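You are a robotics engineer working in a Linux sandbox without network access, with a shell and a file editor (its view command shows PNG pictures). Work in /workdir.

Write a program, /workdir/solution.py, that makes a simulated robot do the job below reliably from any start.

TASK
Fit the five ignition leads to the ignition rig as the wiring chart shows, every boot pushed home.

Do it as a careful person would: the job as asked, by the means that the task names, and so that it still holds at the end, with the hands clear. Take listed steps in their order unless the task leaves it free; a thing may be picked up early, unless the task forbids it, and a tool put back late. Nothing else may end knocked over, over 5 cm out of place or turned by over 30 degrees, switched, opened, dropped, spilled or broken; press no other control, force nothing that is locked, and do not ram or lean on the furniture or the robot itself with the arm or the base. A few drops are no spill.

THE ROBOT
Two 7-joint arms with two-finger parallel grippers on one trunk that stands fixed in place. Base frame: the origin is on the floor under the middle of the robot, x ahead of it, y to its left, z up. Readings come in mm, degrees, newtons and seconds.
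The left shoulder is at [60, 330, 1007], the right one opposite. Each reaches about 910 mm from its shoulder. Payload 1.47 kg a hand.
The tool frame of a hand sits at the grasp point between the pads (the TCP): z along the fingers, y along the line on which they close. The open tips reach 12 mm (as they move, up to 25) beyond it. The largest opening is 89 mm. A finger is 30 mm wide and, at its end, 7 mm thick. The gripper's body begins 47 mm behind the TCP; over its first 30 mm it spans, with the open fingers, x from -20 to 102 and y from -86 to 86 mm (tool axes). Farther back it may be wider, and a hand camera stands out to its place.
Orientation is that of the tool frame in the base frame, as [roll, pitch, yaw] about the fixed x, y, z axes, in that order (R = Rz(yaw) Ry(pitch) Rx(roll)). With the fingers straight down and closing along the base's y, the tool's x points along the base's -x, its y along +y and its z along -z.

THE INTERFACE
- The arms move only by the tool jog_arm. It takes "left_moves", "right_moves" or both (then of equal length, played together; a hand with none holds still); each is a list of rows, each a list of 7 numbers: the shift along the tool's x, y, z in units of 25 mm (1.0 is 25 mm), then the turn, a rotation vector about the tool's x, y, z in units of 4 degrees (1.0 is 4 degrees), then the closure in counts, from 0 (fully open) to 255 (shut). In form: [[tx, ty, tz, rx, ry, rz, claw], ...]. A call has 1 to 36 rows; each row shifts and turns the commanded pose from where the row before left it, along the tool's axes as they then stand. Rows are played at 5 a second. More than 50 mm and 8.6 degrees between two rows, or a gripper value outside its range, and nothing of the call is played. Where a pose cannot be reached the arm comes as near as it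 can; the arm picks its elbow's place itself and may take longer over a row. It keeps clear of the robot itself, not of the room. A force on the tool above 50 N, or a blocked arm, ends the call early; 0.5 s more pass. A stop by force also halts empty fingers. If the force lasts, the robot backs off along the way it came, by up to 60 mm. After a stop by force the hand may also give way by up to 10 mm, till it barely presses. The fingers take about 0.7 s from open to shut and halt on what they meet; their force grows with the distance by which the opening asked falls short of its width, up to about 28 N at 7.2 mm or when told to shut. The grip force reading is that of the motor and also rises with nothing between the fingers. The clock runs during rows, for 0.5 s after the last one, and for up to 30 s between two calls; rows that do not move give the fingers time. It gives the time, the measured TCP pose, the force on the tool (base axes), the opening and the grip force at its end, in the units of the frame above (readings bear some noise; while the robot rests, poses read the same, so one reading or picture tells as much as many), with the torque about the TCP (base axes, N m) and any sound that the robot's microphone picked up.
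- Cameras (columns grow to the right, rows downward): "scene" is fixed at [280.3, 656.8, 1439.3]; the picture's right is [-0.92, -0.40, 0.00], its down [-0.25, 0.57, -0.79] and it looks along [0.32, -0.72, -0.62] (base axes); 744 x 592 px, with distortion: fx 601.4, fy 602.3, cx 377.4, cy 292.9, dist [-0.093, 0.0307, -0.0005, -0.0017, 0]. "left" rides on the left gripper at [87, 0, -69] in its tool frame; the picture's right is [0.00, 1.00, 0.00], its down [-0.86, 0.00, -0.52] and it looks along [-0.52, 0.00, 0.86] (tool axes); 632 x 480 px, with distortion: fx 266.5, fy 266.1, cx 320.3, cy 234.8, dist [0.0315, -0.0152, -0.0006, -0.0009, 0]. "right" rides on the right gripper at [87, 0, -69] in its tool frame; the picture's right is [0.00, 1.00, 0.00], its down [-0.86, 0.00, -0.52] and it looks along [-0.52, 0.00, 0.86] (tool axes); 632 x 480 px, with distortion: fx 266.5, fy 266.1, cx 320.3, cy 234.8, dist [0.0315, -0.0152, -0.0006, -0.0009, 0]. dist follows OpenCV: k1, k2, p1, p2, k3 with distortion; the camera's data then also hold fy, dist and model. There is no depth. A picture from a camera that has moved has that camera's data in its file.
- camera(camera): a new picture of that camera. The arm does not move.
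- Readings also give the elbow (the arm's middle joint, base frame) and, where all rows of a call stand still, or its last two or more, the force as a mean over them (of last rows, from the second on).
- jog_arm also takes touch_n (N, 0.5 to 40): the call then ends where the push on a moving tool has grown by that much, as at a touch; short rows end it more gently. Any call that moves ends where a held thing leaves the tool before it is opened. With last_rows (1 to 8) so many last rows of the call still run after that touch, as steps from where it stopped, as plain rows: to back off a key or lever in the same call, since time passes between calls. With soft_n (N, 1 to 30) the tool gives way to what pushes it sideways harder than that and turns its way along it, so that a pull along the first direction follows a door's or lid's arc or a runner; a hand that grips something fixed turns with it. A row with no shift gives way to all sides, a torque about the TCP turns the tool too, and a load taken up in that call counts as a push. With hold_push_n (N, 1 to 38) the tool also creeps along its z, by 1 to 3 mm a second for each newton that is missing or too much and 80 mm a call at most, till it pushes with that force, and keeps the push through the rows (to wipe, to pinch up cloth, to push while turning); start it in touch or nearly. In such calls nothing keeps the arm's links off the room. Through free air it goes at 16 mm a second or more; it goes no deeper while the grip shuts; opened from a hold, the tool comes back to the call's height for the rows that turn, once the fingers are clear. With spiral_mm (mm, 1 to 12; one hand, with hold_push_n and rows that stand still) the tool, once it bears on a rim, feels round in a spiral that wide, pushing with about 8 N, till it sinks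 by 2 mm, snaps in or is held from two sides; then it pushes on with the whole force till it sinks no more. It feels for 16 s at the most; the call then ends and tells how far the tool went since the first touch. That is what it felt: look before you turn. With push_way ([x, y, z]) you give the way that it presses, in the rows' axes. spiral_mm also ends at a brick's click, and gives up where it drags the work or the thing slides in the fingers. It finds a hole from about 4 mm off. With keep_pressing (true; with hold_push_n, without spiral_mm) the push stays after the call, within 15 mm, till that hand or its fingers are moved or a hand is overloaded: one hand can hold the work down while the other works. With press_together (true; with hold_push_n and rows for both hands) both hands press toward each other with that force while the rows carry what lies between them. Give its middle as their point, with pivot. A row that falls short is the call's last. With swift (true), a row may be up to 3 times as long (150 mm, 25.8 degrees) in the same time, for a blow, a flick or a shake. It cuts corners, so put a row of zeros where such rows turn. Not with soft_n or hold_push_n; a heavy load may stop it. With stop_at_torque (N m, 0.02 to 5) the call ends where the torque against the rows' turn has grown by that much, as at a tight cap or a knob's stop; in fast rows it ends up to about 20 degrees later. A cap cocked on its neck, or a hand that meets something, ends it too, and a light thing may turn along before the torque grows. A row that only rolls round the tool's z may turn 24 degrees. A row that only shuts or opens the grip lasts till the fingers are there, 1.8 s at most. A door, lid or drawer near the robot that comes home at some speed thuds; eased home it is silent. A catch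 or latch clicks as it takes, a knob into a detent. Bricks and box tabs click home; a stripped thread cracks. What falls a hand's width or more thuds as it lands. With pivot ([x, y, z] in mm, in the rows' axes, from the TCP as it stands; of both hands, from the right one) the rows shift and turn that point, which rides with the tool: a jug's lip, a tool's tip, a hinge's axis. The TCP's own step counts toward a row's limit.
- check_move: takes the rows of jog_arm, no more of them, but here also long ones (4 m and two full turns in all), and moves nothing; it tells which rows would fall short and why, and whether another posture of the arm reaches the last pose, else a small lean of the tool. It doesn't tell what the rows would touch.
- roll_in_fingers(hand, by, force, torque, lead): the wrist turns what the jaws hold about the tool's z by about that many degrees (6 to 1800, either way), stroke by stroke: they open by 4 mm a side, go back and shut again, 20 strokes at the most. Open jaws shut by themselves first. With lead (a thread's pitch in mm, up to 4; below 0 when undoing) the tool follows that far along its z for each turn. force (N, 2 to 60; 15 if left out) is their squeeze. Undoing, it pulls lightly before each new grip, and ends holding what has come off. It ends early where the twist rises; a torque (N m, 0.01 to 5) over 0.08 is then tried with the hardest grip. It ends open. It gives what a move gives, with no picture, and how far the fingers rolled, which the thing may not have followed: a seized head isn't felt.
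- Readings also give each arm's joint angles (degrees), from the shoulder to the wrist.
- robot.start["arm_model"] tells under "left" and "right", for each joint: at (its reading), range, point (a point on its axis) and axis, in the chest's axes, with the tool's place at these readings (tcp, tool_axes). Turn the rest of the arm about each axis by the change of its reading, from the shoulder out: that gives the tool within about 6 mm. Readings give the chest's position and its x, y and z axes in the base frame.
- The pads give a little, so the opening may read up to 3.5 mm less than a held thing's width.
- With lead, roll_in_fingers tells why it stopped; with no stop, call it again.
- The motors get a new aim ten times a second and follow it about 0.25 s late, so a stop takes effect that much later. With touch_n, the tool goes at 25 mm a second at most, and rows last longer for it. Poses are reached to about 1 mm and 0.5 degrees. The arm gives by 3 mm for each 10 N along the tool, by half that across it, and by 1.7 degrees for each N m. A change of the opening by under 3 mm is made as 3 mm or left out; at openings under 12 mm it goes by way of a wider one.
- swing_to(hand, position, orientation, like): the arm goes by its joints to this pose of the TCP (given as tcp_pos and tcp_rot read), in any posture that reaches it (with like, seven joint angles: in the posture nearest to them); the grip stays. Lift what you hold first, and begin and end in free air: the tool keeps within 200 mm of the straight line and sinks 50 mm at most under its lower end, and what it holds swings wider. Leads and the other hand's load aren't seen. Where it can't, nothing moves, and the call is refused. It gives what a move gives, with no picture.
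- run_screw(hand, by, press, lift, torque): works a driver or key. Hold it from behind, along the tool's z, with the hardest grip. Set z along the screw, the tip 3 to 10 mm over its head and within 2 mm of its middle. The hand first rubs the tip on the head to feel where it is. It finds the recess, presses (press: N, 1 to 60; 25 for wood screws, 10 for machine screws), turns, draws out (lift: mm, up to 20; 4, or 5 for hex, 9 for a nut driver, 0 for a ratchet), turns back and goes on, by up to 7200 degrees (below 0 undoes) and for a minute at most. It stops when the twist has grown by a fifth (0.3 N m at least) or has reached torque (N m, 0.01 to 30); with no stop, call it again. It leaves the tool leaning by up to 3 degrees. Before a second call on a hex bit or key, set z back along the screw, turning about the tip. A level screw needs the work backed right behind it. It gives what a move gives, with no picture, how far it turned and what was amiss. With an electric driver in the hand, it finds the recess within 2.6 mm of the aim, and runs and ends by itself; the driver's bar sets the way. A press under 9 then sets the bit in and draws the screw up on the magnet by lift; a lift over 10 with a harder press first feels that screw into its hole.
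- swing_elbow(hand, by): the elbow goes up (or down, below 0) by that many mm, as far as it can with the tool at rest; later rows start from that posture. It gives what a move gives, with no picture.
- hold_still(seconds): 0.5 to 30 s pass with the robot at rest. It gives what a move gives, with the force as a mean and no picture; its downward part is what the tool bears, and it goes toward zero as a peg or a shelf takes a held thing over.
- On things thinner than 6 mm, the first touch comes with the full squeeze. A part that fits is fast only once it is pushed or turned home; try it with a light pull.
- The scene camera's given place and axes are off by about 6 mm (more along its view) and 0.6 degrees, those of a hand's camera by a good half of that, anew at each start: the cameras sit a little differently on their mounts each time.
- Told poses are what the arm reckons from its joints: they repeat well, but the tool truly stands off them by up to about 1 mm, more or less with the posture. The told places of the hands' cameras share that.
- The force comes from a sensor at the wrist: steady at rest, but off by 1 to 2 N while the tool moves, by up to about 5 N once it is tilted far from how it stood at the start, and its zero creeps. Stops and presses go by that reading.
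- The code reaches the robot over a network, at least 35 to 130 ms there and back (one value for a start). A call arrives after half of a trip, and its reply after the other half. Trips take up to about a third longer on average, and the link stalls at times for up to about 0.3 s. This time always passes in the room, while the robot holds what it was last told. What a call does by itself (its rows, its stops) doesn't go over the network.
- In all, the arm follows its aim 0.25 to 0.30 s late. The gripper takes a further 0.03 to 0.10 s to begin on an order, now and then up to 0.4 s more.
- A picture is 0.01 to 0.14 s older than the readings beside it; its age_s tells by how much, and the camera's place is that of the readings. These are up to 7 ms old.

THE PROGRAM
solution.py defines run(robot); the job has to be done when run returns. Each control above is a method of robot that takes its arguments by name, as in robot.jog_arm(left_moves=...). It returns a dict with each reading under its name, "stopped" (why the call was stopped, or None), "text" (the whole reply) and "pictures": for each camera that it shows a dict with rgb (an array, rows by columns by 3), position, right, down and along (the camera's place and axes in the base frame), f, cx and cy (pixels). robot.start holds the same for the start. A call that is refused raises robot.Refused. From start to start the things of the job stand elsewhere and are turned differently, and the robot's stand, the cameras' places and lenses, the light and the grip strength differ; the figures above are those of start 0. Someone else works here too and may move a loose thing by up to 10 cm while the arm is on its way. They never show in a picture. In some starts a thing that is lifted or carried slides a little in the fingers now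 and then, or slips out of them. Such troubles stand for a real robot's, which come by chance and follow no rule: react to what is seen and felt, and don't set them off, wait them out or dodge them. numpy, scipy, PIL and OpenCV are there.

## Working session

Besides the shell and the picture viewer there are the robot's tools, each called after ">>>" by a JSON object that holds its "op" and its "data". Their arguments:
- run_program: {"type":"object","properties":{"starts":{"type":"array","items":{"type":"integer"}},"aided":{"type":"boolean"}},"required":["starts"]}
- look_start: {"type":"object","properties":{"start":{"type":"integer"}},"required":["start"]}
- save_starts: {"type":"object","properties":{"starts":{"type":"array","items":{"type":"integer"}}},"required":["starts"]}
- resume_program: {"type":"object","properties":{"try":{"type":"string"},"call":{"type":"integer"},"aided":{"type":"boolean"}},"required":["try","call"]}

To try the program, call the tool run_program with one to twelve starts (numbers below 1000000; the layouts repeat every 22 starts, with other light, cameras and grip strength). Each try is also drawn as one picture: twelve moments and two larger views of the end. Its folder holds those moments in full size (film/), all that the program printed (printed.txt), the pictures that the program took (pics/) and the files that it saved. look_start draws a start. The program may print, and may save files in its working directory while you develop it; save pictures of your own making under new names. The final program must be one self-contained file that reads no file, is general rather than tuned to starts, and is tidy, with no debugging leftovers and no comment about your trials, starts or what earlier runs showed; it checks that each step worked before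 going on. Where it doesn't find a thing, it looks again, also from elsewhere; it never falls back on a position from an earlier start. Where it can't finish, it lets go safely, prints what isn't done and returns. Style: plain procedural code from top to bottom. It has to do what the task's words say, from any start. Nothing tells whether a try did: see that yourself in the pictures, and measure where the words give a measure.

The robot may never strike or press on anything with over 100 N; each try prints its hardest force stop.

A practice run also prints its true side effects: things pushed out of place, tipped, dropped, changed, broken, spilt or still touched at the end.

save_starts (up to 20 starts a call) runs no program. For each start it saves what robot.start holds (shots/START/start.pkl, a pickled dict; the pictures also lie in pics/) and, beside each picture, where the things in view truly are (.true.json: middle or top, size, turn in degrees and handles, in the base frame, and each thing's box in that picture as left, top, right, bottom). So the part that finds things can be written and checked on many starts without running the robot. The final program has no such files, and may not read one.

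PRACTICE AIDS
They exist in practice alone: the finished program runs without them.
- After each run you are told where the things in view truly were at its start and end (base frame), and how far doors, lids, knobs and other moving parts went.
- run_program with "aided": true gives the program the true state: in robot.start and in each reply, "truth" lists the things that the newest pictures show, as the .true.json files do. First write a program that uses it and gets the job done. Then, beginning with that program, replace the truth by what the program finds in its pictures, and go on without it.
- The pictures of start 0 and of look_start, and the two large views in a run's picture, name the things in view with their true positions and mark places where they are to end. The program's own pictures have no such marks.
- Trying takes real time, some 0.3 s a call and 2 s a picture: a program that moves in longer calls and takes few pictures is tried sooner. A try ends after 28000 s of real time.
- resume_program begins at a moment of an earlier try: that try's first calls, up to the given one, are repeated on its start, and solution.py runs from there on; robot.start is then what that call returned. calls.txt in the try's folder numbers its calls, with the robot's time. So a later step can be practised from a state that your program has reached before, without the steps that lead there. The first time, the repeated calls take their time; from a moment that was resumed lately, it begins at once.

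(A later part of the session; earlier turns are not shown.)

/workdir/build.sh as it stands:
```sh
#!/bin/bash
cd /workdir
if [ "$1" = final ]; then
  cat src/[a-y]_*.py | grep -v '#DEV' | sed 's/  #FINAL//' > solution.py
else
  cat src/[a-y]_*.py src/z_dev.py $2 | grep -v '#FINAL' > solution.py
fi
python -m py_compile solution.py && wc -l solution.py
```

View /workdir/runs/032_start142/film.png

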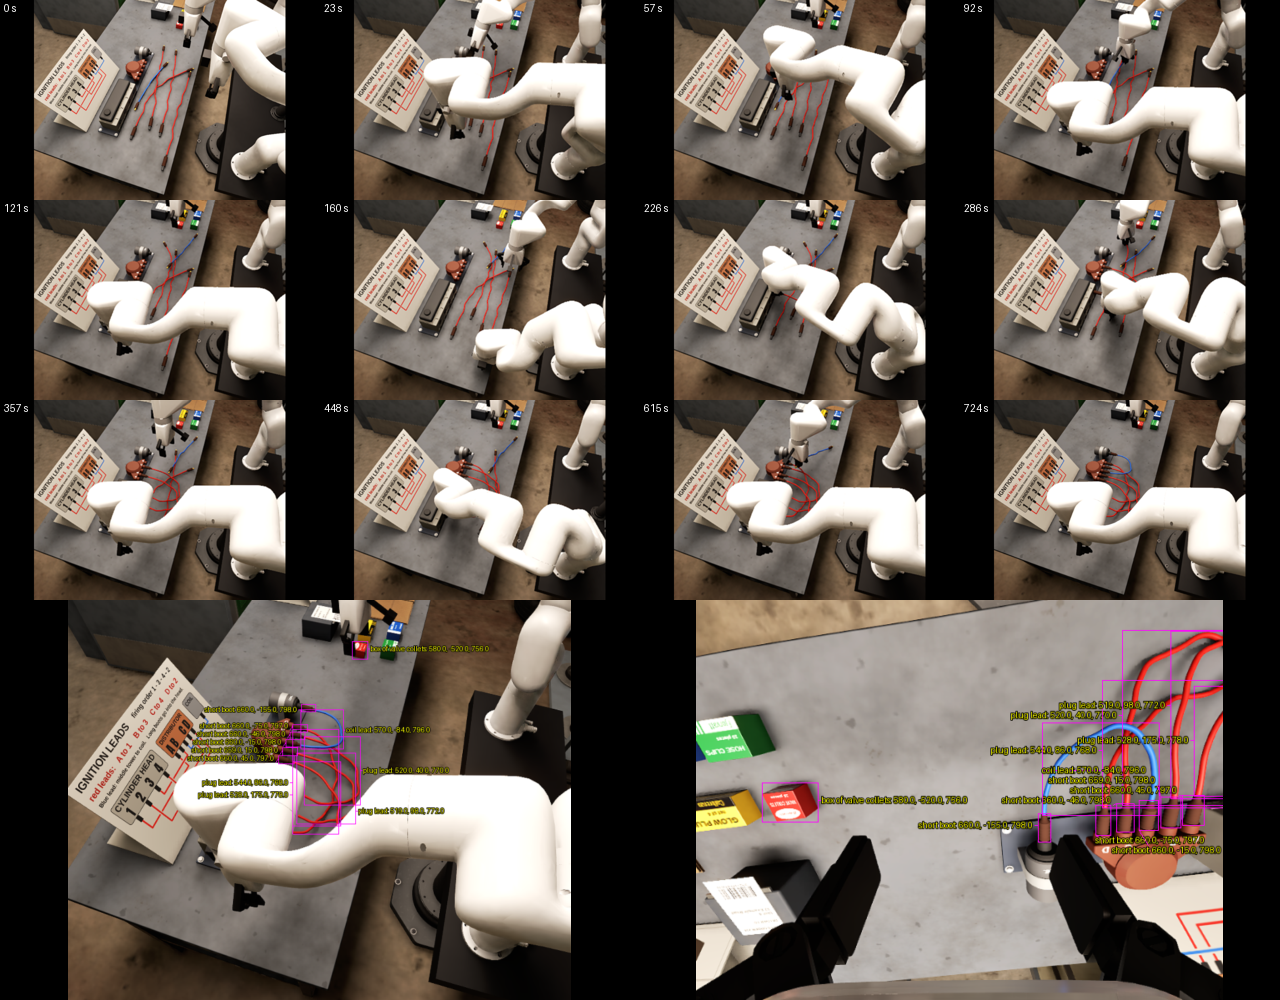

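```bash
cd /workdir; ./build.sh final; sed -n 1,560p solution.py
```

```text
1454 solution.py
"""Fit the five ignition leads to the ignition rig as its wiring chart shows.

Lengths are in mm and angles in degrees. A pose is a pair (place, axes). Unless said otherwise, all is in the
rig's frame: its origin is the mouth of the distributor's middle tower, x points into the rig, y left and z up.
"""
import contextlib
import itertools
from collections import Counter
from types import SimpleNamespace

import cv2
import numpy as np
from scipy.optimize import least_squares, linear_sum_assignment, minimize
from scipy.spatial.transform import Rotation

AHEAD, LEFT, UP = np.eye(3)

# The robot.
HANDS = ("left", "right")
SIDE = {"left": 1.0, "right": -1.0}
OTHER = {"left": "right", "right": "left"}
CAMERA_MOUNT = np.array([87.0, 0.0, -69.0])
CAMERA_AXIS = np.array([-0.518, 0.0, 0.855])
FULL_OPENING = 88.8
FINGER_LENGTH, FINGER_THICKNESS, RIB_START = 25.0, 7.0, 11.0
SHOULDER = np.array([60.0, 330.0, 1007.0])
EASY_JOINTS = [0.0, 15.0, 0.0, 100.0, 0.0, 80.0, -165.0]
WRIST_BEHIND, WRIST_OFFSET, WRIST_REACH = 247.0, 76.0, 649.0

# The rig: where the sockets lie along its front, and how far the bench is below them.
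SOCKETS = {"1": 325.0, "2": 265.0, "3": 205.0, "4": 145.0, "A": 60.0, "B": 30.0,
           "middle": 0.0, "C": -30.0, "D": -60.0, "coil": -140.0}
RED_SOCKETS = set("1234ABCD")
CAP_CENTRE = np.array([54.0, 0.0, 20.0])
BENCH = -59.2
CHART_CENTRE, CHART_LEAN = np.array([260.0, 100.0, 75.0]), 22.0
RIG_BOXES = [([0, -180, -60], [140, 385, -52]), ([0, 115, -60], [140, 355, 26]), ([20, 115, -60], [140, 355, 54]),
             ([0, -72, -60], [140, 72, 28]), ([0, -170, -60], [140, -110, 31])]
FIRST_GUESS = np.array([640.0, -65.0, 798.0])
CARRY_HEIGHT = 45.0
FRONT_EDGE = -290.0
AIMS = [(0.0, 0.0), (0.0, 1.8), (0.0, -1.8), (1.6, 0.9), (-1.6, 0.9), (1.6, -0.9), (-1.6, -0.9), (0.0, 3.8), (0.0, -3.8)]

# The leads: the radii of a boot and its terminal, how much too high it is best aimed, and where its parts lie along it.
LONG = SimpleNamespace(radius=9.0, terminal=4.8, sag=0.8, tip=33.0, front=13.5, rear=-29.0, tail=-41.5, grip=-11.0)
SHORT = SimpleNamespace(radius=8.0, terminal=3.4, sag=0.0, tip=22.5, front=10.0, rear=-19.0, tail=-31.0, grip=-10.0)
CABLE = SimpleNamespace(radius=3.5, grip=0.0)
CABLE_LENGTH = {"red": 470.0, "blue": 279.0}
SPAN = {"red": 538.0, "blue": 337.0}
LANDINGS = {"red": (310.0, -85.0), "blue": (-115.0, -455.0)}

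# Colours, against the bench's grey: hue, its tolerance and the least saturation.
COLOURS = {"brown": (35.0, 17.0, 0.28), "brass": (85.0, 27.0, 0.3), "red": (3.0, 15.0, 0.5), "blue": (222.0, 25.0, 0.35)}
BROWN, BRASS, RED, BLUE = range(4)
CHANNEL, SHINE, GLOSS = {"red": RED, "blue": BLUE}, {"red": 4, "blue": 6}, {"red": 5, "blue": 7}

# The map of the bench has cells of 1 mm.
MAP_X, MAP_Y = np.arange(-310.0, 110.0), np.arange(-540.0, 600.0)
MAP_HEIGHT = BENCH + 7.0
PATH_STEP = 4.0

# When to give up: after so many steps in all, or so many setbacks in a row.
MOST_STEPS, MOST_SETBACKS = 50, 12


class Setback(Exception):
    """A step did not work, but another try may."""


class Stuck(Exception):
    """The job cannot be carried on."""


# ---------------------------------------------------------------- geometry

def length(v):
    return np.linalg.norm(v, axis=-1)


def unit(v):
    return v / np.maximum(length(v), 1e-9)[..., None]


def wrap(angle):
    return (angle + 180.0) % 360.0 - 180.0


def ramp(value, low, high):
    return np.clip((value - low) / (high - low), 0.0, 1.0)


def grid(xs, ys, zs):
    return np.stack(np.meshgrid(xs, ys, zs, indexing="ij"), -1).squeeze()


def direction(heading, pitch=0.0):
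    h, p = np.broadcast_arrays(np.radians(heading), np.radians(pitch))
    return np.stack([np.cos(h) * np.cos(p), np.sin(h) * np.cos(p), np.sin(p)], -1)


def heading_of(v):
    return np.degrees(np.arctan2(v[..., 1], v[..., 0]))


def turn_about_z(angle):
    return Rotation.from_euler("z", angle, degrees=True).as_matrix()


def tool_axes(heading, lean=0.0, roll=0.0):
    """Fingers down with the camera behind them, leaned forward and rolled to the right about the heading."""
    return Rotation.from_euler("ZXY", [heading, roll, -lean], degrees=True).as_matrix() @ np.diag([-1.0, 1.0, -1.0])


def tool_angles(hand, axes):
    """Heading, lean and roll of these axes, with the heading in the range that this hand's wrist can turn through."""
    heading, roll, lean = Rotation.from_matrix(axes @ np.diag([-1.0, 1.0, -1.0])).as_euler("ZXY", degrees=True)
    return np.array([160.0 * SIDE[hand] + wrap(heading - 160.0 * SIDE[hand]), -lean, roll])


def angle_between(axes, other):
    return float(np.degrees(Rotation.from_matrix(axes.T @ other).magnitude()))


def compose(frame, pose):
    """A pose that is given in a frame, as seen from outside that frame."""
    return frame[0] + frame[1] @ pose[0], frame[1] @ pose[1]


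def relative(frame, pose):
    """A pose as seen from a frame."""
    return frame[1].T @ (pose[0] - frame[0]), frame[1].T @ pose[1]


def shifted(pose, shift):
    return pose[0] + shift, pose[1]


def mouth(socket):
    return SOCKETS[socket] * LEFT


# ---------------------------------------------------------------- pictures

def view_of(picture, error, rig):
    """A picture with its camera's pose in the rig's frame, corrected by the camera's mounting error."""
    told = np.asarray(picture["position"]), np.stack([picture["right"], picture["down"], picture["along"]], 1)
    place, axes = relative(rig, compose(told, (error[:3], Rotation.from_rotvec(error[3:], degrees=True).as_matrix())))
    return SimpleNamespace(rgb=picture["rgb"], place=place, axes=axes, focal=np.array([picture["f"], picture["fy"]]),
                           centre=np.array([picture["cx"], picture["cy"]]), dist=np.asarray(picture["dist"], float))


def project(view, points):
    """Pixels of points; those behind or far beside the camera land outside the picture."""
    q = (points - view.place) @ view.axes
    depth = np.maximum(q[..., 2], 1.0)
    x, y = np.clip(q[..., 0] / depth, -1.6, 1.6), np.clip(q[..., 1] / depth, -1.3, 1.3)
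    k1, k2, p1, p2, _ = view.dist
    r2 = x * x + y * y
    gain = 1 + k1 * r2 + k2 * r2 * r2
    u = x * gain + 2 * p1 * x * y + p2 * (r2 + 2 * x * x)
    v = y * gain + p1 * (r2 + 2 * y * y) + 2 * p2 * x * y
    return np.stack([u, v], -1) * view.focal + view.centre


def in_picture(view, points, margin=0.0):
    pixels = project(view, points)
    return np.all((pixels >= margin) & (pixels <= np.array(view.rgb.shape[1::-1]) - 1 - margin), -1)


def sample(image, pixels):
    """Values of an image at a two-dimensional array of pixels."""
    return cv2.remap(image, pixels.astype(np.float32), None, cv2.INTER_LINEAR)


def blurred(image, sigma):
    return cv2.GaussianBlur(image.astype(np.float32), (0, 0), sigma)


def bench_colour(view):
    """The colour of the bench's grey top in this picture."""
    points = grid(np.arange(-270.0, 0.0, 4.0), np.arange(-460.0, 520.0, 4.0), [BENCH])
    colours = sample(view.rgb, project(view, points)).reshape(-1, 3).astype(np.float32)
    colours = colours[colours.min(1) > np.maximum(40.0, 0.7 * colours.max(1))]
    return np.median(colours, 0) if len(colours) > 30 else np.full(3, 160.0, np.float32)


def colour_shares(rgb, grey):
    """How far each pixel shows each of the COLOURS, and the shine and whitish gloss along the top of a cable, from 0 to 1."""
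    red, green, blue = np.moveaxis(np.log(blurred(rgb, 0.6) / grey + 0.03), -1, 0)
    hue, saturation = np.degrees(np.arctan2(green - blue, red - green)), np.hypot(green - blue, red - green)
    shares = [ramp(tolerance - np.abs(wrap(hue - middle)), -4.0, 4.0) * ramp(saturation, least - 0.15, least + 0.15)
              for middle, tolerance, least in COLOURS.values()]
    for own, cable in ((1.0 * rgb[..., 0], shares[RED]), (1.0 * rgb[..., 2], shares[BLUE])):
        for lit in (own * ramp(cable, 0.3, 0.8), (own + rgb[..., 1]) * ramp(blurred(cable, 0.8), 0.75, 0.95)):
            shares.append(ramp(lit / np.maximum(cv2.dilate(lit, np.ones((9, 9))), 40.0), 0.7, 0.97))
    return np.dstack(shares).astype(np.float32)


# ---------------------------------------------------------------- seeing the rig

def find_cap(view):
    """Where the rig's origin lies, judged by the distributor's round orange cap; None if that is not in view."""
    points = grid(np.arange(-240.0, 260.0, 3.0), np.arange(-340.0, 360.0, 3.0), [CAP_CENTRE[2]])
    red, green, blue = np.moveaxis(sample(view.rgb, project(view, points)) / bench_colour(view), -1, 0)
    orange = (red > 1.3 * green) & (red < 3.3 * green) & (red > 0.55) & (green < 1.9 * blue)
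    x, y = np.mgrid[-63:64:3, -63:64:3]
    cap, around = np.hypot(x, y) < 38, (np.hypot(x, y) > 48) & (np.hypot(x, y) < 63) & (x > -10)
    score = cv2.filter2D(orange.astype(np.float32), -1, (cap / cap.sum() - around / around.sum()).astype(np.float32))
    return points[np.unravel_index(score.argmax(), score.shape)] - CAP_CENTRE if score.max() > 0.5 else None


def ring_match(view, socket, reach, cell):
    """How well the light ring round a socket's mouth fits at shifts (y, z) of up to reach."""
    inner, outer = (6.1, 7.4) if socket.isdigit() else (4.0, 5.2)
    half, shifts = int((outer + 2.5) / cell), int(reach / cell)
    radius = np.hypot(*np.mgrid[-half:half + 1, -half:half + 1]) * cell
    disc = (radius < outer + 2.5).astype(np.float32)
    pattern = blurred(np.select([radius < inner, radius < outer], [0.1, 1.0], 0.3), 0.45 / cell)
    pattern = disc * (pattern - np.average(pattern, weights=disc))
    span = np.arange(-half - shifts, half + shifts + 1) * cell
    patch = sample(view.rgb, project(view, grid([0.0], SOCKETS[socket] + span, span)))
    grey = np.sqrt(patch[..., 1:].astype(np.float32).mean(-1) + 5.0)
    product, total, squares = (cv2.matchTemplate(image, kernel, cv2.TM_CCORR) for image, kernel in
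                               ((grey, pattern / np.linalg.norm(pattern)), (grey, disc), (grey * grey, disc)))
    return product / np.sqrt(np.maximum(squares - total * total / disc.sum(), 0.02 * disc.sum()))


def best_shift(match, cell):
    peak = np.array(np.unravel_index(match.argmax(), match.shape))
    return np.r_[0.0, (peak - (len(match) - 1) / 2) * cell]


def find_rings(picture, error, rig, depths, headings=(0.0,)):
    """Pixels of the socket rings in a picture, and the rig's pose as this picture alone suggests it."""
    sockets = [s for s in SOCKETS if in_picture(view_of(picture, error, rig), mouth(s), 25)]
    if not sockets:
        return {}, rig
    best, best_rig = -1.0, rig
    for depth, heading in itertools.product(depths, headings):
        trial = compose(rig, (depth * AHEAD, turn_about_z(heading)))
        view = view_of(picture, error, trial)
        total = sum(np.maximum(cv2.dilate(ring_match(view, s, 22.0, 0.6), np.ones((3, 3))), 0) ** 3 for s in sockets)
        if total.max() > best:
            best, best_rig = total.max(), compose(trial, (best_shift(total, 0.6), np.eye(3)))
    view, rings = view_of(picture, error, best_rig), {}
    for socket in sockets:
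        match = ring_match(view, socket, 3.0, 0.2)
        if match.max() > 0.72 and np.abs(best_shift(match, 0.2)).max() < 2.9:
            rings[socket] = project(view, mouth(socket) + best_shift(match, 0.2))
    return rings, best_rig


def adjust(job, sightings):
    """Fit the rig's pose and the cameras' mounting errors to the rings seen. Gives the usual miss in pixels."""
    spread = np.tile([4.0, 4.0, 6.0, 0.4, 0.4, 0.4], 2)

    def misses(x):
        rows = []
        for hand, picture, rings in sightings:
            view = view_of(picture, x[4:10] if hand == "left" else x[10:], (x[:3], turn_about_z(x[3])))
            rows += [project(view, mouth(s)) - pixel for s, pixel in rings.items()]
        return np.r_[np.ravel(rows) / 0.5, x[4:] / spread]

    start = np.r_[job.rig[0], heading_of(job.rig[1] @ AHEAD), job.camera_error["left"], job.camera_error["right"]]
    fit = least_squares(misses, start, loss="soft_l1", f_scale=1.5)
    job.rig = fit.x[:3], turn_about_z(fit.x[3])
    job.camera_error = {"left": fit.x[4:10], "right": fit.x[10:]}
    return 0.5 * float(np.median(np.abs(fit.fun[:-12])))


def kind_for(socket):
    return LONG if socket.isdigit() else SHORT


def standing_out(views, socket):
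    """How far the boot in a socket stands out beyond home, judged by where its cable begins; None if there is none."""
    kind, view = kind_for(socket), min(views, key=lambda view: length(view.place - mouth(socket)))
    outs = np.arange(-8.0, 20.0, 0.25)
    top = mouth(socket) + CABLE.radius * unit((view.place - mouth(socket)) * [0.0, 1.0, 1.0])
    line = project(view, top + grid(kind.tail - kind.front - outs, [-1.5, 0.0, 1.5], [0.0]))
    colours, shares = sample(view.rgb, line).mean(1), sample(view.shares, line).mean(1)
    change = length(colours - colours[:12].mean(0))
    edge = np.argmax(change > 0.5 * change.max())
    body = sample(view.shares, project(view, mouth(socket) + grid(np.arange(-28.0, -15.0), np.arange(-6.0, 7.0), [4.0])))
    cable = shares[edge:edge + 30, RED if socket in RED_SOCKETS else BLUE]
    return outs[edge] if body[..., BROWN].mean() + shares[:12, BROWN].mean() + cable.mean() > 1.3 else None


def level_stretches(view, heading):
    """The ends (left, right) of the level red lines on a chart that stands behind the rig, turned by heading."""
    cell = 0.5
    sheet = grid([0.0], np.arange(380.0, -380.0, -cell), np.arange(80.0, -170.0, -cell)).transpose(1, 0, 2)
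    axes = Rotation.from_euler("ZY", [heading, CHART_LEAN], degrees=True).as_matrix()
    colours = blurred(sample(view.rgb, project(view, CHART_CENTRE + sheet @ axes.T)), 1.0) + 1.0
    paper = cv2.morphologyEx(colours, cv2.MORPH_CLOSE, np.ones((21, 1)))
    red, green, _ = np.moveaxis(colours / paper, -1, 0)
    ink = (paper[..., 2] > 0.65 * np.percentile(paper[..., 2], 85)) & (green < 0.8) & (red > 1.25 * green)
    level = cv2.morphologyEx(ink.astype(np.uint8), cv2.MORPH_OPEN, np.ones((1, 17)))
    level = cv2.morphologyEx(level, cv2.MORPH_CLOSE, np.ones((1, 29)))
    return [(x * cell, (x + width) * cell) for x, y, width, height, _ in cv2.connectedComponentsWithStats(level)[2][1:]
            if width * cell > 45 and height < 10 + 0.08 * width and ink[y:y + height, x:x + width].any(0).mean() > 0.85]


def wiring_in(view):
    """The pairs (tower, cylinder) that the chart's red wires join, or None if they cannot be made out.

    Each wire drops from a cylinder, runs level and rises to a tower. The chart is drawn to scale, so the ends
    of the level stretches have to be spaced like the sockets.
    """
    places = np.array([SOCKETS[socket] for socket in "1234ABCD"])
    for heading in (0.0, 7.0, -7.0, 14.0, -14.0):
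        wires = level_stretches(view, heading)
        if len(wires) != 4:
            continue
        ends = np.sort(np.ravel(wires))
        miss = np.abs(np.polyval(np.polyfit(ends, places, 1), ends) - places).max()
        pairs = ["1234ABCD"[np.sum(ends < right)] + "1234ABCD"[np.sum(ends < left)] for left, right in wires]
        if miss < 9.0 and all(tower.isalpha() and cylinder.isdigit() for tower, cylinder in pairs):
            return sorted(map(tuple, pairs))
    return None


# ---------------------------------------------------------------- seeing the leads

def bench_map(views):
    """The colour shares on the bench as seen from above, each cell from the camera that is nearest over it."""
    points = grid(MAP_X, MAP_Y, [MAP_HEIGHT])
    shares, nearest = np.zeros(points.shape[:2] + (8,), np.float32), np.full(points.shape[:2], np.inf)
    for view in views:
        distance = np.where(in_picture(view, points, 2), length(points - view.place), np.inf)
        shares[distance < nearest] = sample(view.shares, project(view, points))[distance < nearest]
        nearest = np.minimum(distance, nearest)
    return shares


def cells_of(points):
    """Row and column of points on the map of the bench."""
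    return (np.clip(np.rint(points[..., 0] - MAP_X[0]), 0, len(MAP_X) - 1).astype(int),
            np.clip(np.rint(points[..., 1] - MAP_Y[0]), 0, len(MAP_Y) - 1).astype(int))


def patch_mean(image, centres, headings, alongs, acrosses):
    """The mean of a map over points that are laid out along and across each heading from its centre."""
    offsets = grid(alongs, acrosses, [0.0]).reshape(-1, 3)
    points = (centres[..., None, :] + offsets[:, :1] * direction(headings)[..., None, :]
              + offsets[:, 1:2] * direction(headings + 90.0)[..., None, :])
    return image[cells_of(points)].mean(-1)


def boot_scores(shares, kind, centres, headings):
    """How much the map looks like a boot of this kind at each place, up to about 1."""
    brown, cable = shares[..., BROWN], shares[..., RED] + shares[..., BLUE]
    body = np.linspace(kind.rear + 2, kind.front - 2, 7)
    nose = np.linspace(kind.front + 3, kind.front + 10, 3)
    neck = np.linspace(kind.tail + 2, kind.rear - 5, 2)
    brass = patch_mean(shares[..., BRASS], centres, headings, nose, [-1.5, 1.5])
    return (0.55 * patch_mean(brown, centres, headings, body, np.linspace(2.5 - kind.radius, kind.radius - 2.5, 3))
            + 0.12 * patch_mean(brown, centres, headings, neck, [-1.5, 1.5])
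            + 0.18 * patch_mean(cable, centres, headings, kind.tail - np.array([3.0, 6.0, 10.0]), [-1.0, 1.0])
            + 0.15 * (brass if kind == SHORT else 1.0 - 2.0 * brass)
            - 0.25 * patch_mean(brown, centres, headings, nose, [-4.0, 0.0, 4.0])
            - 0.15 * patch_mean(brown, centres, headings, neck, [-7.5, 7.5])
            - 0.3 * patch_mean(brown, centres, headings, body, [-kind.radius - 2.5, kind.radius + 2.5]))


def find_boots(shares):
    """The loose boots on a map of the bench."""
    points = grid(MAP_X, MAP_Y, [MAP_HEIGHT])
    solid = (cv2.blur(shares[..., BROWN], (9, 9)) > 0.4) & (cv2.blur(shares[..., BROWN], (51, 51)) < 0.7)
    solid &= (points[..., 0] < 5.0) | (points[..., 1] < -190.0) | (points[..., 1] > 395.0)
    centres, headings = points[::2, ::2][solid[::2, ::2]], np.arange(-180.0, 180.0, 6.0)
    scores = np.array([[boot_scores(shares, kind, centres, np.full(len(centres), heading)) for heading in headings]
                       for kind in (LONG, SHORT)])
    boots = []
    while scores.size and scores.max() > 0.62:
        kind, heading, centre = np.unravel_index(scores.argmax(), scores.shape)
        boot = SimpleNamespace(kind=(LONG, SHORT)[kind], centre=centres[centre].copy(), heading=headings[heading], pitch=0.0)
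        boot.centre[2] = BENCH + boot.kind.radius
        behind = boot.kind.tail - np.arange(2.0, 26.0)
        boot.colour = max(CHANNEL, key=lambda colour: patch_mean(
            shares[..., CHANNEL[colour]], boot.centre, boot.heading, behind, [-1.0, 1.0]))
        boots.append(boot)
        along, across, _ = ((centres - boot.centre) @ turn_about_z(boot.heading)).T
        scores[..., (along > boot.kind.tail) & (along < boot.kind.tip) & (np.abs(across) < 11)] = 0.0
    return boots


def point_on(boot, along):
    return boot.centre + along * direction(boot.heading, boot.pitch)


def tail_of(boot):
    return point_on(boot, boot.kind.tail)


def trace_cable(shares, boot, others):
    """Follow a boot's cable along its shine. Gives the best way (cost, path) to each of the other boots, or to none."""
    wanted, own = CABLE_LENGTH[boot.colour], shares[..., CHANNEL[boot.colour]]
    covered = np.clip(blurred(shares[..., :4].sum(-1), 1.3) - own, 0.0, 1.0)
    toll = 0.8 - 0.4 * own - 0.4 * shares[..., SHINE[boot.colour]] - 0.55 * covered
    bends = np.array([0.0, -3.5, 3.5, -8.0, 8.0, -14.0, 14.0])
    paths = tail_of(boot) + np.arange(-2.0, 3.0)[:, None, None] * direction(boot.heading + 90.0)
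    headings, costs, ways = np.full(5, boot.heading + 180.0), np.zeros(5), [(np.inf, None)] * len(others)
    for count in range(1, int(wanted / PATH_STEP) + (10 if others else 1)):
        headings = (headings[:, None] + bends).ravel()
        ends = np.repeat(paths[:, -1], len(bends), 0) + PATH_STEP * direction(headings)
        costs = (costs[:, None] + (bends / 25.0) ** 2).ravel() + toll[cells_of(ends)]
        lacking = distances(ends, np.array([tail_of(other) for other in others])) + count * PATH_STEP - wanted if others else 0.0
        order = np.argsort(costs + (np.maximum(lacking, 0.0) / 10.0) ** 2)
        states = np.c_[ends[:, :2] / 2.0, headings / 10.0].round() @ [1e6, 1e3, 1.0]
        best = order[np.sort(np.unique(states[order], return_index=True)[1])[:1000]]
        paths = np.concatenate([paths[best // len(bends)], ends[best, None]], 1)
        headings, costs = headings[best], costs[best]
        for index, other in enumerate(others):
            totals = (costs + ((count * PATH_STEP - wanted) / 8.0) ** 2 + (length(paths[:, -1] - tail_of(other)) / 5.0) ** 2
                      + (wrap(headings - other.heading) / 25.0) ** 2)
            if totals.min() < ways[index][0]:
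                ways[index] = totals.min(), paths[totals.argmin()]
    return ways or [(costs[0], paths[0])]


def pair_up(shares, boots):
    """Group the boots into leads, each with its ends by their side and the path of its cable from left to right."""
    red = [boot for boot in boots if boot.colour == "red"]
    blue = sorted((boot for boot in boots if boot.colour == "blue" and boot.kind == SHORT), key=lambda boot: -boot.centre[1])
    split = 1 if len(blue) > 1 else sum(boot.heading > 0.0 for boot in blue)
    leads = []
    for lefts, rights in (([b for b in red if b.kind == LONG], [b for b in red if b.kind == SHORT]), (blue[:split], blue[split:])):
        ways = [[trace_cable(shares, left, [right])[0] for right in rights] for left in lefts]
        costs = np.array([[min(cost, 40.0) for cost, _ in row] for row in ways]).reshape(len(lefts), len(rights))
        pairs = [(row, column) for row, column in zip(*linear_sum_assignment(costs)) if costs[row, column] < 40.0]
        for row, column in pairs:
            leads.append(SimpleNamespace(colour=lefts[row].colour, ends={"left": lefts[row], "right": rights[column]},
                                         path=ways[row][column][1]))
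        for side, ends, paired in (("left", lefts, [row for row, _ in pairs]), ("right", rights, [column for _, column in pairs])):
            leads += [SimpleNamespace(colour=boot.colour, ends={side: boot}, path=trace_cable(shares, boot, [])[0][1][::int(SIDE[side])])
                      for index, boot in enumerate(ends) if index not in paired]
    return leads


def points_of(lead):
    """Points all along a lead, its boots included."""
    boots = [point_on(boot, np.arange(boot.kind.tail, boot.kind.tip, PATH_STEP)[:, None]) for boot in lead.ends.values()]
    return np.vstack([lead.path] + boots)


def distances(points, others):
    """How far each point lies from the nearest of the others, as seen from above."""
    return length(points[:, None, :2] - others[None, :, :2]).min(1)


def shaded_length(shares, lead, other):
    """How much of a lead's cable is hidden or dull next to another lead."""
    light = blurred(shares[..., SHINE[lead.colour]] + shares[..., GLOSS[lead.colour]], 1.0)[cells_of(lead.path)]
    dull = ramp(1.0 - light / max(np.percentile(light, 60), 0.1), 0.1, 0.3)
    return PATH_STEP * np.sum(dull * (distances(lead.path, points_of(other)) < 13.0))


def leads_above(shares, lead, leads):
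    """About how many of the leads lie across this one: of two that cross, the lower is the more shaded."""
    return sum(ramp(shaded_length(shares, lead, other) - shaded_length(shares, other, lead), 1.0, 12.0) for other in leads)


def outline(view, boot):
    """Points just inside and just outside the outline of a boot's brown rubber, as this view sees it."""
    kind, axis = boot.kind, direction(boot.heading, boot.pitch)
    across = unit(np.cross(axis, view.place - boot.centre))
    facing = np.cross(across, axis)
    sides = [(along, kind.radius - 0.5) for along in np.linspace(kind.rear + 2, kind.front - 2, 8)]
    sides += [(kind.tail + 2.5, 4.0), (kind.tail + 6.0, 4.3)]
    arcs = [(kind.front, kind.radius - 0.5, angle, 1.0) for angle in np.radians([-50, -33, -17, 0, 17, 33, 50])]
    arcs += [(kind.tail, CABLE.radius, angle, -1.0) for angle in np.radians([-40, -20, 0, 20, 40])]
    rows = [(along * axis + sign * radius * across, sign * across) for along, radius in sides for sign in (-1, 1)]
    rows += [(along * axis + radius * (np.cos(angle) * facing + np.sin(angle) * across), sign * axis)
             for along, radius, angle, sign in arcs]
    points, normals = map(np.array, zip(*rows))
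    return boot.centre + np.stack([points - 1.2 * normals, points + 1.2 * normals])


def refine_boot(views, boot):
    """The boot's pose that fits its outline best in all these views, with the quality of that fit up to 1."""
    def placed(x):
        return SimpleNamespace(kind=boot.kind, colour=boot.colour, centre=boot.centre + x[:3],
                               heading=boot.heading + 2.0 * x[3], pitch=boot.pitch + 2.0 * x[4])

    def misfit(x, images):
        total = 0.0
        for view, image in zip(views, images):
            inside, outside = sample(image, project(view, outline(view, placed(x))))
            total += np.mean(inside - outside) / len(views)
        return 0.0005 * (x[2] ** 2 + x[4] ** 2) - total

    x = np.zeros(5)
    for sigma, reach in ((3.0, 3.0), (0.8, 1.0)):
        images = [blurred(view.shares[..., BROWN], sigma) for view in views]
        fit = minimize(misfit, x, args=(images,), method="Nelder-Mead",
                       options={"initial_simplex": np.vstack([x, x + reach * np.eye(5)]), "xatol": 0.05, "fatol": 0.001})
        x = fit.x
    return placed(x), -fit.fun


def in_hand(grasp, along, up=0.0):
    """Points of a held part in the tool's frame: so far ahead of its centre and so far above its axis."""
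    ahead, above = direction(180.0, grasp.lean + grasp.turn), direction(180.0, grasp.lean - 90.0)
    return grasp.offset + np.multiply.outer(along, ahead) + np.multiply.outer(up, above)


def edges_in_hand(view, pose, grasp):
    """The picture rows of three edges along a held boot: where its rubber begins, and where its terminal begins and ends."""
    kind = grasp.part.kind
    alongs = np.arange(kind.tail - 22.0, kind.tip + 42.0, 0.25)
    line = in_hand(grasp, alongs)[:, None] + np.outer(np.linspace(-1.5, 1.5, 5), LEFT)
    pixels = project(view, pose[0] + line @ pose[1].T)
    colours = cv2.GaussianBlur(sample(view.rgb.astype(np.float32), pixels).mean(1), (1, 0), 2.5)
    red, green, blue = np.gradient(colours, axis=0).T
    tail = np.argmin((red if grasp.part.colour == "red" else blue) * (alongs < kind.rear + 10.0))
    front = np.argmax(green * (alongs > 0.0) * (alongs < kind.tip + 15.0))
    tip = np.argmin(green * (alongs > alongs[front]) * (alongs < alongs[front] + 30.0))
    return pixels[[tail, front, tip], 2, 1]


def correct_grasp(view, pose, grasp):
    """Bring a grasp's offset and lean in line with this view, as the boot may have tipped or slid between the fingers."""
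    kind, seen = grasp.part.kind, edges_in_hand(view, pose, grasp)
    alongs = np.array([kind.tail, kind.front, kind.tip])
    ups = np.array([3.5, 5.2, 3.0] if grasp.turn else [CABLE.radius, kind.radius - 0.5, kind.terminal])

    def placed(x):
        trial = SimpleNamespace(offset=grasp.first_point + [x[0], 0.0, x[1]], lean=grasp.first_lean + x[2], turn=grasp.turn)
        trial.offset = in_hand(trial, -grasp.along)
        return trial

    def misses(x):
        rows = project(view, pose[0] + in_hand(placed(x), alongs, ups) @ pose[1].T)[:, 1]
        return np.r_[(rows - seen) / 0.5, x / [2.0, 1.3, 15.0]]

    fit = least_squares(misses, np.zeros(3))
    if fit.cost < 40.0:
        grasp.offset, grasp.lean = placed(fit.x).offset, placed(fit.x).lean


# ---------------------------------------------------------------- moving the arms

def pose_of(job, hand):
    rotation = Rotation.from_euler("xyz", job.reading[hand + "_tcp_rot"], degrees=True)
    return relative(job.rig, (np.array(job.reading[hand + "_tcp_pos"], float), rotation.as_matrix()))


def force_on(job, hand):
    return job.rig[1].T @ np.array(job.reading[hand + "_contact_force"], float)


def rows_along(track, opening):
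    """Rows that lead along a track, each point of which is a place followed by heading, lean and roll."""
    poses = [(point[:3], tool_axes(*point[3:])) for point in track]
    steps = [relative(pose, following) for pose, following in zip(poses, poses[1:])]
    return [[*(shift / 25.0).tolist(), *(Rotation.from_matrix(turn).as_rotvec(degrees=True) / 4.0).tolist(),
             255.0 * (1.0 - opening / FULL_OPENING)] for shift, turn in steps]
```

```bash
cd /workdir; sed -n 560,935p solution.py
```

```text
def play(job, rows, **options):
    """Play rows for one hand or both. True if nothing stopped them; a Setback if a hand lost what it held."""
    for first in range(0, max(map(len, rows.values())), 36):
        job.reading = job.robot.jog_arm(**{hand + "_moves": rows[hand][first:first + 36] for hand in rows}, **options)
        job.snaps += "snap" in job.reading["text"]
        lost = [hand for hand, grasp in job.held.items() if job.reading[hand + "_width"] < 0.8 * grasp.part.kind.radius]
        for hand in lost:
            del job.held[hand]
        if lost:
            raise Setback(f"the lead slipped out of the {lost[0]} hand")
        if job.reading["stopped"]:
            return False
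    return True


def try_move(job, goals, step=45.0, rest=0, **options):
    """Move hands together, each straight to its goal. True if they got there."""
    ways = {hand: np.array([np.r_[place, tool_angles(hand, axes)] for place, axes in (pose_of(job, hand), goal)])
            for hand, goal in goals.items()}
    count = max(max(length((end - start)[:3]) / step, length((end - start)[3:]) / 7.0) for start, end in ways.values())
    weights = np.r_[0.4, np.ones(int(np.ceil(count))), 0.4] if count > 1 else np.ones(1)
    shares = np.r_[0.0, np.cumsum(weights) / weights.sum(), np.ones(rest)]
    rows = {hand: rows_along(start + np.outer(shares, end - start), job.opening[hand]) for hand, (start, end) in ways.items()}
    return play(job, rows, **options) and all(
        length(pose_of(job, hand)[0] - place) < 8.0 and angle_between(pose_of(job, hand)[1], axes) < 4.0
        for hand, (place, axes) in goals.items())


def move(job, goals, **options):
    if not try_move(job, goals, **options):
        raise Setback(job.reading["stopped"] or "an arm fell short of its goal")


def nudge(job, hand, shift, **options):
    return try_move(job, {hand: shifted(pose_of(job, hand), shift)}, **options)


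def set_opening(job, hand, opening):
    job.opening[hand] = opening
    nudge(job, hand, np.zeros(3), rest=1)


def swing(job, hand, pose):
    """Bring an empty hand that is in free air to a pose, with its arm's joints far from their ends."""
    place, axes = compose(job.rig, pose)
    try:
        job.reading = job.robot.swing_to(hand=hand, position=place.tolist(), like=EASY_JOINTS,
                                         orientation=Rotation.from_matrix(axes).as_euler("xyz", degrees=True).tolist())
    except job.robot.Refused:
        try_move(job, {hand: pose})


def withdraw(job, hand):
    """Draw an empty hand back along its fingers, lift it over the rig and take it to its resting pose."""
    if pose_of(job, hand)[0][2] < 50.0:
        nudge(job, hand, -28.0 * pose_of(job, hand)[1][:, 2], step=15.0)
    if pose_of(job, hand)[0][2] < 45.0:
        nudge(job, hand, (60.0 - pose_of(job, hand)[0][2]) * UP, step=25.0)
    job.opening[hand] = FULL_OPENING
    arrived = try_move(job, {hand: resting_pose(hand)})
    joints = job.reading[hand + "_joint angles"]
    if not arrived or abs(joints[2]) > 45.0 or joints[6] > 0.0:
        swing(job, hand, resting_pose(hand))


def look(job, hand):
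    view = view_of(take_picture(job, hand), job.camera_error[hand], job.rig)
    view.shares = colour_shares(view.rgb, bench_colour(view))
    return view


def take_picture(job, hand):
    return job.robot.camera(camera=hand)["pictures"][hand]


def pose_looking_at(target, axes, distance):
    """The tool pose whose camera has the target in the middle of its picture."""
    return target - axes @ (CAMERA_MOUNT + distance * CAMERA_AXIS), axes


def pose_over(hand, x, y):
    """The tool pose whose camera looks down on the bench from high over this spot."""
    axes = tool_axes(8.0 * SIDE[hand], -8.0)
    return np.array([x, y, 271.0]) - axes @ CAMERA_MOUNT, axes


def resting_pose(hand):
    return pose_over(hand, -200.0, 100.0 + 330.0 * SIDE[hand])


# ---------------------------------------------------------------- getting to know the place

def find_rig(job):
    """Find the distributor from above and make sure of it by the rings of its towers."""
    for hand in HANDS:
        swing(job, hand, shifted(resting_pose(hand), 40.0 * UP))
    for x, y in ((-120.0, -5.0), (-80.0, -185.0), (-80.0, 145.0), (0.0, -35.0), (-200.0, -35.0)):
        try_move(job, {"right": (np.array([x, y, 232.0]), tool_axes(0.0, 20.0))}, rest=1)
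        origin = find_cap(look(job, "right"))
        if origin is None:
            continue
        try_move(job, {"right": pose_looking_at(origin + mouth("C"), tool_axes(0.0, 22.0), 205.0)}, rest=2)
        picture = take_picture(job, "right")
        rings, rig = find_rings(picture, job.camera_error["right"], compose(job.rig, (origin, np.eye(3))),
                                np.arange(-20.0, 21.0, 2.5), np.arange(-9.0, 10.0, 3.0))
        if len(rings) >= 4:
            job.rig = rig
            return [("right", picture, rings)]
    raise Stuck("the ignition rig was not found")


def calibrate(job, sightings):
    """Look at the sockets from several sides with each hand; this places the rig and the cameras exactly."""
    for hand, along in (("right", -30.0), ("left", 235.0)):
        side, good = SIDE[hand], 0
        for heading, lean, roll, distance in ((0, 12, 25, 195), (0, 38, 0, 150), (25, 25, 0, 165), (0, 12, -22, 200),
                                              (0, 8, 0, 185), (12, 30, 15, 180), (0, 25, -12, 180), (0, 20, 0, 175)):
            axes = tool_axes(side * heading, lean, side * roll)
            try_move(job, {hand: pose_looking_at(along * LEFT, axes, distance)}, rest=2)
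            picture = take_picture(job, hand)
            rings, _ = find_rings(picture, job.camera_error[hand], job.rig, np.arange(-12.0, 13.0, 2.0))
            if len(rings) >= 3:
                sightings.append((hand, picture, rings))
                good += 1
                miss = adjust(job, sightings)
                if good >= 5 and miss < 0.6:
                    break
        withdraw(job, hand)
        if good < 3:
            raise Stuck(f"the {hand} hand's camera does not see the rig's sockets")


def read_chart(job):
    """The pairs (tower, cylinder) that the red leads are to join."""
    for x, y, z, lean in ((40, 110, 200, 45), (10, 20, 200, 50), (10, 160, 220, 45), (-40, 80, 180, 55), (60, 60, 230, 35)):
        try_move(job, {"right": (np.array([x, y, z], float), tool_axes(0.0, lean))}, rest=1)
        wiring = wiring_in(look(job, "right"))
        if wiring:
            return wiring
    raise Stuck("the wiring chart could not be read")


def survey(job):
    """Pictures of the whole bench, taken with both hands; after a setback, from somewhat different places."""
    views, (ahead, left) = [], ((0.0, 0.0), (0.0, 0.0), (25.0, -40.0), (-20.0, 35.0))[job.setbacks % 4]
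    for hand in HANDS:
        withdraw(job, hand)
    for hand in HANDS:
        for y in (110.0, 330.0):
            try_move(job, {hand: pose_over(hand, ahead - 200.0, left + 100.0 + y * SIDE[hand])}, rest=1)
            views.append(look(job, hand))
    return views


# ---------------------------------------------------------------- choosing how to hold

def hand_for(colour, side):
    """The left hand serves the cylinder head; the right one the distributor and the coil."""
    return side if colour == "red" else "right"


def reach_to_spare(job, hand, pose):
    """How much farther the arm could go at this pose, without stretching too far or crossing to the other arm's side."""
    place, axes = pose
    wrist = job.rig[0] + (place - WRIST_BEHIND * axes[:, 2]) @ job.rig[1].T - SHOULDER * [1.0, SIDE[hand], 1.0]
    along = wrist @ job.rig[1] @ axes[:, 2]
    return np.minimum(WRIST_REACH - np.hypot(along, np.sqrt(length(wrist) ** 2 - along ** 2) - WRIST_OFFSET),
                      100.0 + SIDE[hand] * (place[..., 1] - 110.0))


def gripper_points(opening):
    """Points on the gripper's outline in the tool's frame: fingers and their links, camera and motor."""
    levels = np.arange(-60.0, 26.0, 5.0)
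    widths = opening / 2 + np.interp(levels, [-53, -43, -35, -25, -10, 5, 25], [53, 49, 35, 28, 15, 8, 7])
    parts = [grid(np.linspace(-1, 1, 5) * (15.0 if z > -15 else 20.0), [-width, width], [z]) for z, width in zip(levels, widths)]
    parts += [grid(np.linspace(20, 102, 7), np.linspace(-30, 30, 5), [-47.0]), grid([-50.0], np.linspace(-35, 35, 6), [-70.0, -110.0])]
    return np.vstack([part.reshape(-1, 3) for part in parts])


def clearance(pose, opening, sockets):
    """How far the gripper stays from the rig and from boots that sit in these sockets."""
    boxes = RIG_BOXES + [(mouth(socket) + [-45, -8, -60], mouth(socket) + [0, 8, 7]) for socket in sockets]
    points = pose[0] + gripper_points(opening) @ pose[1].T
    return min(length(np.maximum(np.maximum(low - points, points - high), 0.0)).min() for low, high in boxes)


def under_loops(points, sockets):
    """How deep points lie under the loops of cable that hang from these sockets; below 0 a hand can work there freely."""
    ys, (x, y, _) = [SOCKETS[socket] for socket in sockets], np.moveaxis(points, -1, 0)
    return np.minimum(y - min(ys, default=np.inf) + 45.0, max(ys, default=0.0) + 55.0 - y) - 0.8 * np.maximum(-120.0 - x, 0.0)


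def draw_path(image, points, value, thickness):
    cv2.polylines(image, [np.stack(cells_of(points)[::-1], -1).astype(np.int32)], False, value, thickness)


def height_map(job, shares, boots):
    """How high things stand above the bench in each cell of its map. Cable among the loops may hang high up."""
    cable = np.where(under_loops(grid(MAP_X, MAP_Y, [BENCH]), job.seated) > 20.0, 30.0, 2.0 * CABLE.radius)
    heights = np.maximum(cable * (shares[..., RED] + shares[..., BLUE] > 0.5), 16.0 * (cv2.blur(shares[..., BROWN], (3, 3)) > 0.6))
    for boot in boots:
        draw_path(heights, point_on(boot, np.array([[boot.kind.front], [boot.kind.tip - 5.0]])), 13.0, 9)
    return heights


def grasp_on(hand, part, along, lean, roll, heights):
    """A grasp on a boot or a piece of cable, as deep as the bench and the things beside the part allow.

    Its depth is how far the fingertips pass the part's axis; its offset is the part's centre in the tool's frame.
    The hand is turned half round if its wrist cannot point the way that the part does.
    """
    turn = 180.0 * (abs(wrap(part.heading - (135.0 if part.kind == CABLE else 78.0) * SIDE[hand])) > 90.0)
    axes = tool_axes(part.heading + turn, lean + (-part.pitch if turn else part.pitch), roll)
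    point, opening = point_on(part, along), 2 * part.kind.radius + 7.0
    depth = 6.5
    for sign, (spread, widths, rise) in itertools.product((-1.0, 1.0), ((15.0, [1.5, 4.0, 6.5], 0.0), (10.0, [10.0, 14.0, 18.0], RIB_START))):
        corners = grid(np.linspace(-spread, spread, 16), sign * (opening / 2 + np.array(widths)), [-rise]).reshape(-1, 3) @ axes.T + point
        room = np.sort(corners[:, 2] - BENCH - heights[cells_of(corners)])
        depth = min(depth, (room[2] - 1.2) / -axes[2, 2])
    place = point - axes[:, 2] * (FINGER_LENGTH - depth)
    return SimpleNamespace(hand=hand, part=part, along=along, turn=turn, lean=lean, roll=roll, opening=opening, depth=depth,
                           pose=(place, axes), offset=(part.centre - place) @ axes, socket=None)


def pose_holding(grasp, centre, heading, roll=0.0):
    """The tool pose that puts the held part level at this place."""
    axes = tool_axes(heading + grasp.turn, grasp.lean, roll)
    return centre - axes @ grasp.offset, axes


def home_pose(job, grasp, socket, least_reach=20.0):
    """The most upright tool pose with the held boot home in this socket; None if the arm cannot get there."""
    poses = [pose_holding(grasp, mouth(socket) - grasp.part.kind.front * AHEAD, 0.0, -SIDE[grasp.hand] * roll)
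             for roll in np.arange(0.0, 25.0, 4.0)]
    poses = [pose for pose in poses if reach_to_spare(job, grasp.hand, pose) > least_reach
             and clearance(pose, grasp.opening - 4.0, job.seated - {socket}) > 0.5]
    return max(poses, key=lambda pose: min(reach_to_spare(job, grasp.hand, pose), 20.0), default=None)


def best_grasp(job, hand, part, heights, socket=None):
    """The best way for a hand to take a part, or None. Given a socket, it has to serve for pushing the boot in there."""
    if socket:
        options, least = itertools.product([0.0, -4.0], [0.0, 5.0, 10.0, -15.0], [0.0, -7.0, 7.0, -14.0, 14.0]), 2.0
    elif part.kind == CABLE:
        options, least = [(0.0, 0.0, 0.0)], 2.0
    else:
        options, least = itertools.product([0.0, -8.0, 9.0, 18.0], [0.0, 10.0, -15.0], [0.0, -7.0, 7.0, -14.0, 14.0, -21.0, 21.0, -28.0, 28.0]), -1.5
    grasps = []
    for shift, lean, roll in options:
        grasps.append(grasp_on(hand, part, part.kind.grip + shift, lean, roll, heights))
        grasps[-1].cost = (abs(shift) + 1.5 * abs(lean) + 0.5 * abs(roll)) / 20.0 + max(5.5 - grasps[-1].depth, 0.0) / 4.0
    for grasp in sorted(grasps, key=lambda grasp: grasp.cost):
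        if (grasp.depth > least and reach_to_spare(job, hand, grasp.pose) > 15.0
                and clearance(grasp.pose, grasp.opening, job.seated) > 3.0 and (not socket or home_pose(job, grasp, socket))):
            return grasp
    return None


def failures_at(job, part):
    return sum(length(part.centre[:2] - place[:2]) < 12.0 for place in job.failures)


def fitting_grasps(job, lead, sockets):
    """Grasps, by side, on those of a lead's boots that can go straight from where they lie into their sockets."""
    grasps = {side: best_grasp(job, hand_for(lead.colour, side), boot, job.heights, sockets[side])
              for side, boot in lead.ends.items() if not failures_at(job, boot)}
    return {side: grasp for side, grasp in grasps.items() if grasp}


# ---------------------------------------------------------------- choosing where to move a lead that lies badly

def awkwardness(job, hand, centres, headings, heights, loops):
    """How badly a boot would lie for this hand at each of these places, with loops hanging from these sockets; 0 is best."""
    x, y, _ = np.moveaxis(centres, -1, 0)
    bounds = (ramp(x, -95.0, -45.0) * ramp(y, -260.0, -215.0) * ramp(-y, -450.0, -410.0) + ramp(x, -50.0, 20.0)
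              + ramp(-x, 215.0, 265.0) + ramp(y, 465.0, 505.0) + ramp(-y, 455.0, 495.0)
              + 1.5 * ramp(under_loops(centres, loops), -20.0, 20.0) + 0.25 * ramp(under_loops(centres, "D2"), -20.0, 40.0)
              + ramp(-reach_to_spare(job, hand, (centres + 18.0 * UP, tool_axes(0.0))), -40.0, 40.0))
    alongs, crowded = np.arange(-35.0, 26.0, 5.0), np.minimum(heights, 16.0)
    return (4.0 * bounds + 1.5 * patch_mean(crowded, centres, headings, alongs, np.arange(-21.0, 22.0, 3.0))
            + patch_mean(crowded, centres, headings, alongs, np.arange(-36.0, 37.0, 3.0))
            + 0.4 * patch_mean(crowded, centres, headings, np.arange(-140.0, -35.0, 5.0), np.arange(-9.0, 10.0, 3.0)))


def piece_of_cable(colour, place, heading):
    return SimpleNamespace(kind=CABLE, colour=colour, centre=np.r_[place[:2], BENCH + CABLE.radius], heading=heading, pitch=0.0)


def holds_on(job, lead, side):
    """Grasps on the boot at one end of a lead and on the cable behind it, each with how far behind that boot it lies."""
    hand, boot, path = hand_for(lead.colour, side), lead.ends.get(side), lead.path[::int(SIDE[side])]
    free = ((job.shares[..., CHANNEL[lead.colour]][cells_of(path)] > 0.5) & (path[:, 0] > FRONT_EDGE + 15.0)
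            & (under_loops(path, job.seated) < 0.0))
    parts = [(boot, 0.0)] if boot else []
    parts += [(piece_of_cable(lead.colour, path[index], heading_of(path[index - 3] - path[index + 3])), 36.0 + index * PATH_STEP)
              for index in range(5, int(0.6 * len(path)), 2) if free[index]]
    holds = []
    for part, behind in parts:
        grasp = best_grasp(job, hand, part, job.heights)
        if grasp:
            grasp.behind = behind
            grasp.cost += 10.0 * failures_at(job, part)
            holds.append(grasp)
    return holds


def pieces_at_edge(job, hand, colour, leads):
    """Pieces of a cable that runs over the bench's front edge and is not one of these leads, the best to take first."""
    crossings = grid([FRONT_EDGE], np.arange(-420.0, 500.0), [BENCH])
    for lead in leads:
        crossings = crossings[distances(crossings, lead.path) > 12.0]
    headings = SIDE[hand] * np.arange(116.0, 225.0, 4.0)
    seen = np.array([patch_mean(job.shares[..., CHANNEL[colour]], crossings, np.full(len(crossings), heading),
                                np.arange(-44.0, -3.0, 2.0), [-2.5, 0.0, 2.5]) for heading in headings])
    heading, crossing = np.unravel_index(seen.argmax(), seen.shape)
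    pieces = [piece_of_cable(colour, crossings[crossing] - back * direction(headings[heading]), headings[heading])
              for back in (24.0, 37.0, 11.0, 50.0) if seen.max() > 0.45]
    return sorted(pieces, key=lambda piece: failures_at(job, piece))


def best_shift_of(job, lead, bad_sides, loops, anchor=None):
    """The best way to drag a lead so that the boots on its bad sides come to lie well, and the others still do.

    One end is carried to a new place. The stiff cable pulls or pushes the other along, unless that sits in the anchor socket.
    """
    others = job.heights.copy()
    draw_path(others, lead.path, 0.0, 13)
    for boot in lead.ends.values():
        draw_path(others, point_on(boot, np.array([[boot.kind.tail], [boot.kind.tip]])), 0.0, 25)
    spots = grid(np.arange(-260.0, 1.0, 10.0), np.arange(-480.0, 491.0, 10.0), [BENCH]).reshape(-1, 3)
    best = SimpleNamespace(cost=np.inf)
    for side, far_side in (HANDS, HANDS[::-1]):
        holds = holds_on(job, lead, side) if side in lead.ends or not anchor else []
        if not holds:
            continue
        grasp = min(holds, key=lambda grasp: grasp.cost + grasp.behind / 70.0)
        behind, path = grasp.behind, lead.path[::-int(SIDE[side])] * [1.0, 1.0, 0.0] + BENCH * UP
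        far, near = (path[end] + 36.0 * unit(path[end] - path[inner]) for end, inner in ((0, 3), (-1, -4)))
        headings = heading_of(spots - path[len(path) // 3])
        places = spots - behind * direction(headings)
        costs = grasp.cost + behind / 70.0 + length(spots - near) / 250.0 + awkwardness(job, grasp.hand, spots, headings, others, loops)
        costs[(length(spots - near) < 25.0) | (reach_to_spare(job, grasp.hand, (places + 120.0 * UP, tool_axes(0.0))) < 15.0)] = np.inf
        if anchor:
            costs += 10.0 * ramp(length(spots - mouth(anchor)), SPAN[lead.colour] - 70.0, SPAN[lead.colour] - 20.0)
        else:
            pull, push = length(spots - far) - SPAN[lead.colour], np.maximum(length(near - far) - length(spots - far) - 10.0, 0.0)
            passed = path[np.clip(pull / 2 / PATH_STEP, 0, len(path) - 1).astype(int)]
            followed = np.where(pull[:, None] > 0.0, spots + SPAN[lead.colour] * unit(passed - spots),
                                far + 0.8 * push[:, None] * unit(far - spots))
            after = awkwardness(job, hand_for(lead.colour, far_side), followed, heading_of(passed - spots), others, loops)
            stays = length(followed - far) < (30.0 if far_side in bad_sides else 10.0)
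            left_bad = 0.0 if far_side not in bad_sides else 12.0 if side in bad_sides else np.inf
            costs += np.where(stays, left_bad, 0.7 + np.minimum(after, 10.0)) + 6.0 * ramp(push, 0.0, 150.0)
        index = costs.argmin()
        if costs[index] < best.cost:
            sideways = abs((places[index] - grasp.part.centre) @ direction(grasp.part.heading + 90.0))
            best = SimpleNamespace(cost=costs[index], grasp=grasp, place=places[index], heading=headings[index],
                                   height=BENCH + min(38.0 + 0.4 * sideways + 0.5 * behind, 130.0))
    return best


def spot_aside(job, grasp, anchors):
    """A free place and a heading for the held end of a lead, such that its cable does not spring out over the bench's edge."""
    side = SIDE[grasp.hand]
    y, heading = (SOCKETS[min(anchors)] + side * 0.73 * SPAN[grasp.part.colour], 75.0) if anchors else (125.0 + side * 260.0, 96.0)
    spots = grid(np.arange(-160.0, -109.0, 10.0), y + np.array([-15.0, 0.0, 15.0]), [BENCH]).reshape(-1, 3)
    costs = awkwardness(job, grasp.hand, spots, np.full(len(spots), heading * side), job.heights, job.seated)
    return spots[costs.argmin()], heading * side + grasp.turn


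# ---------------------------------------------------------------- taking and laying down

def sight_boot(job, view, expected):
    """The expected boot as this view shows it, and the heights of things round it."""
    shares = bench_map([view])
```

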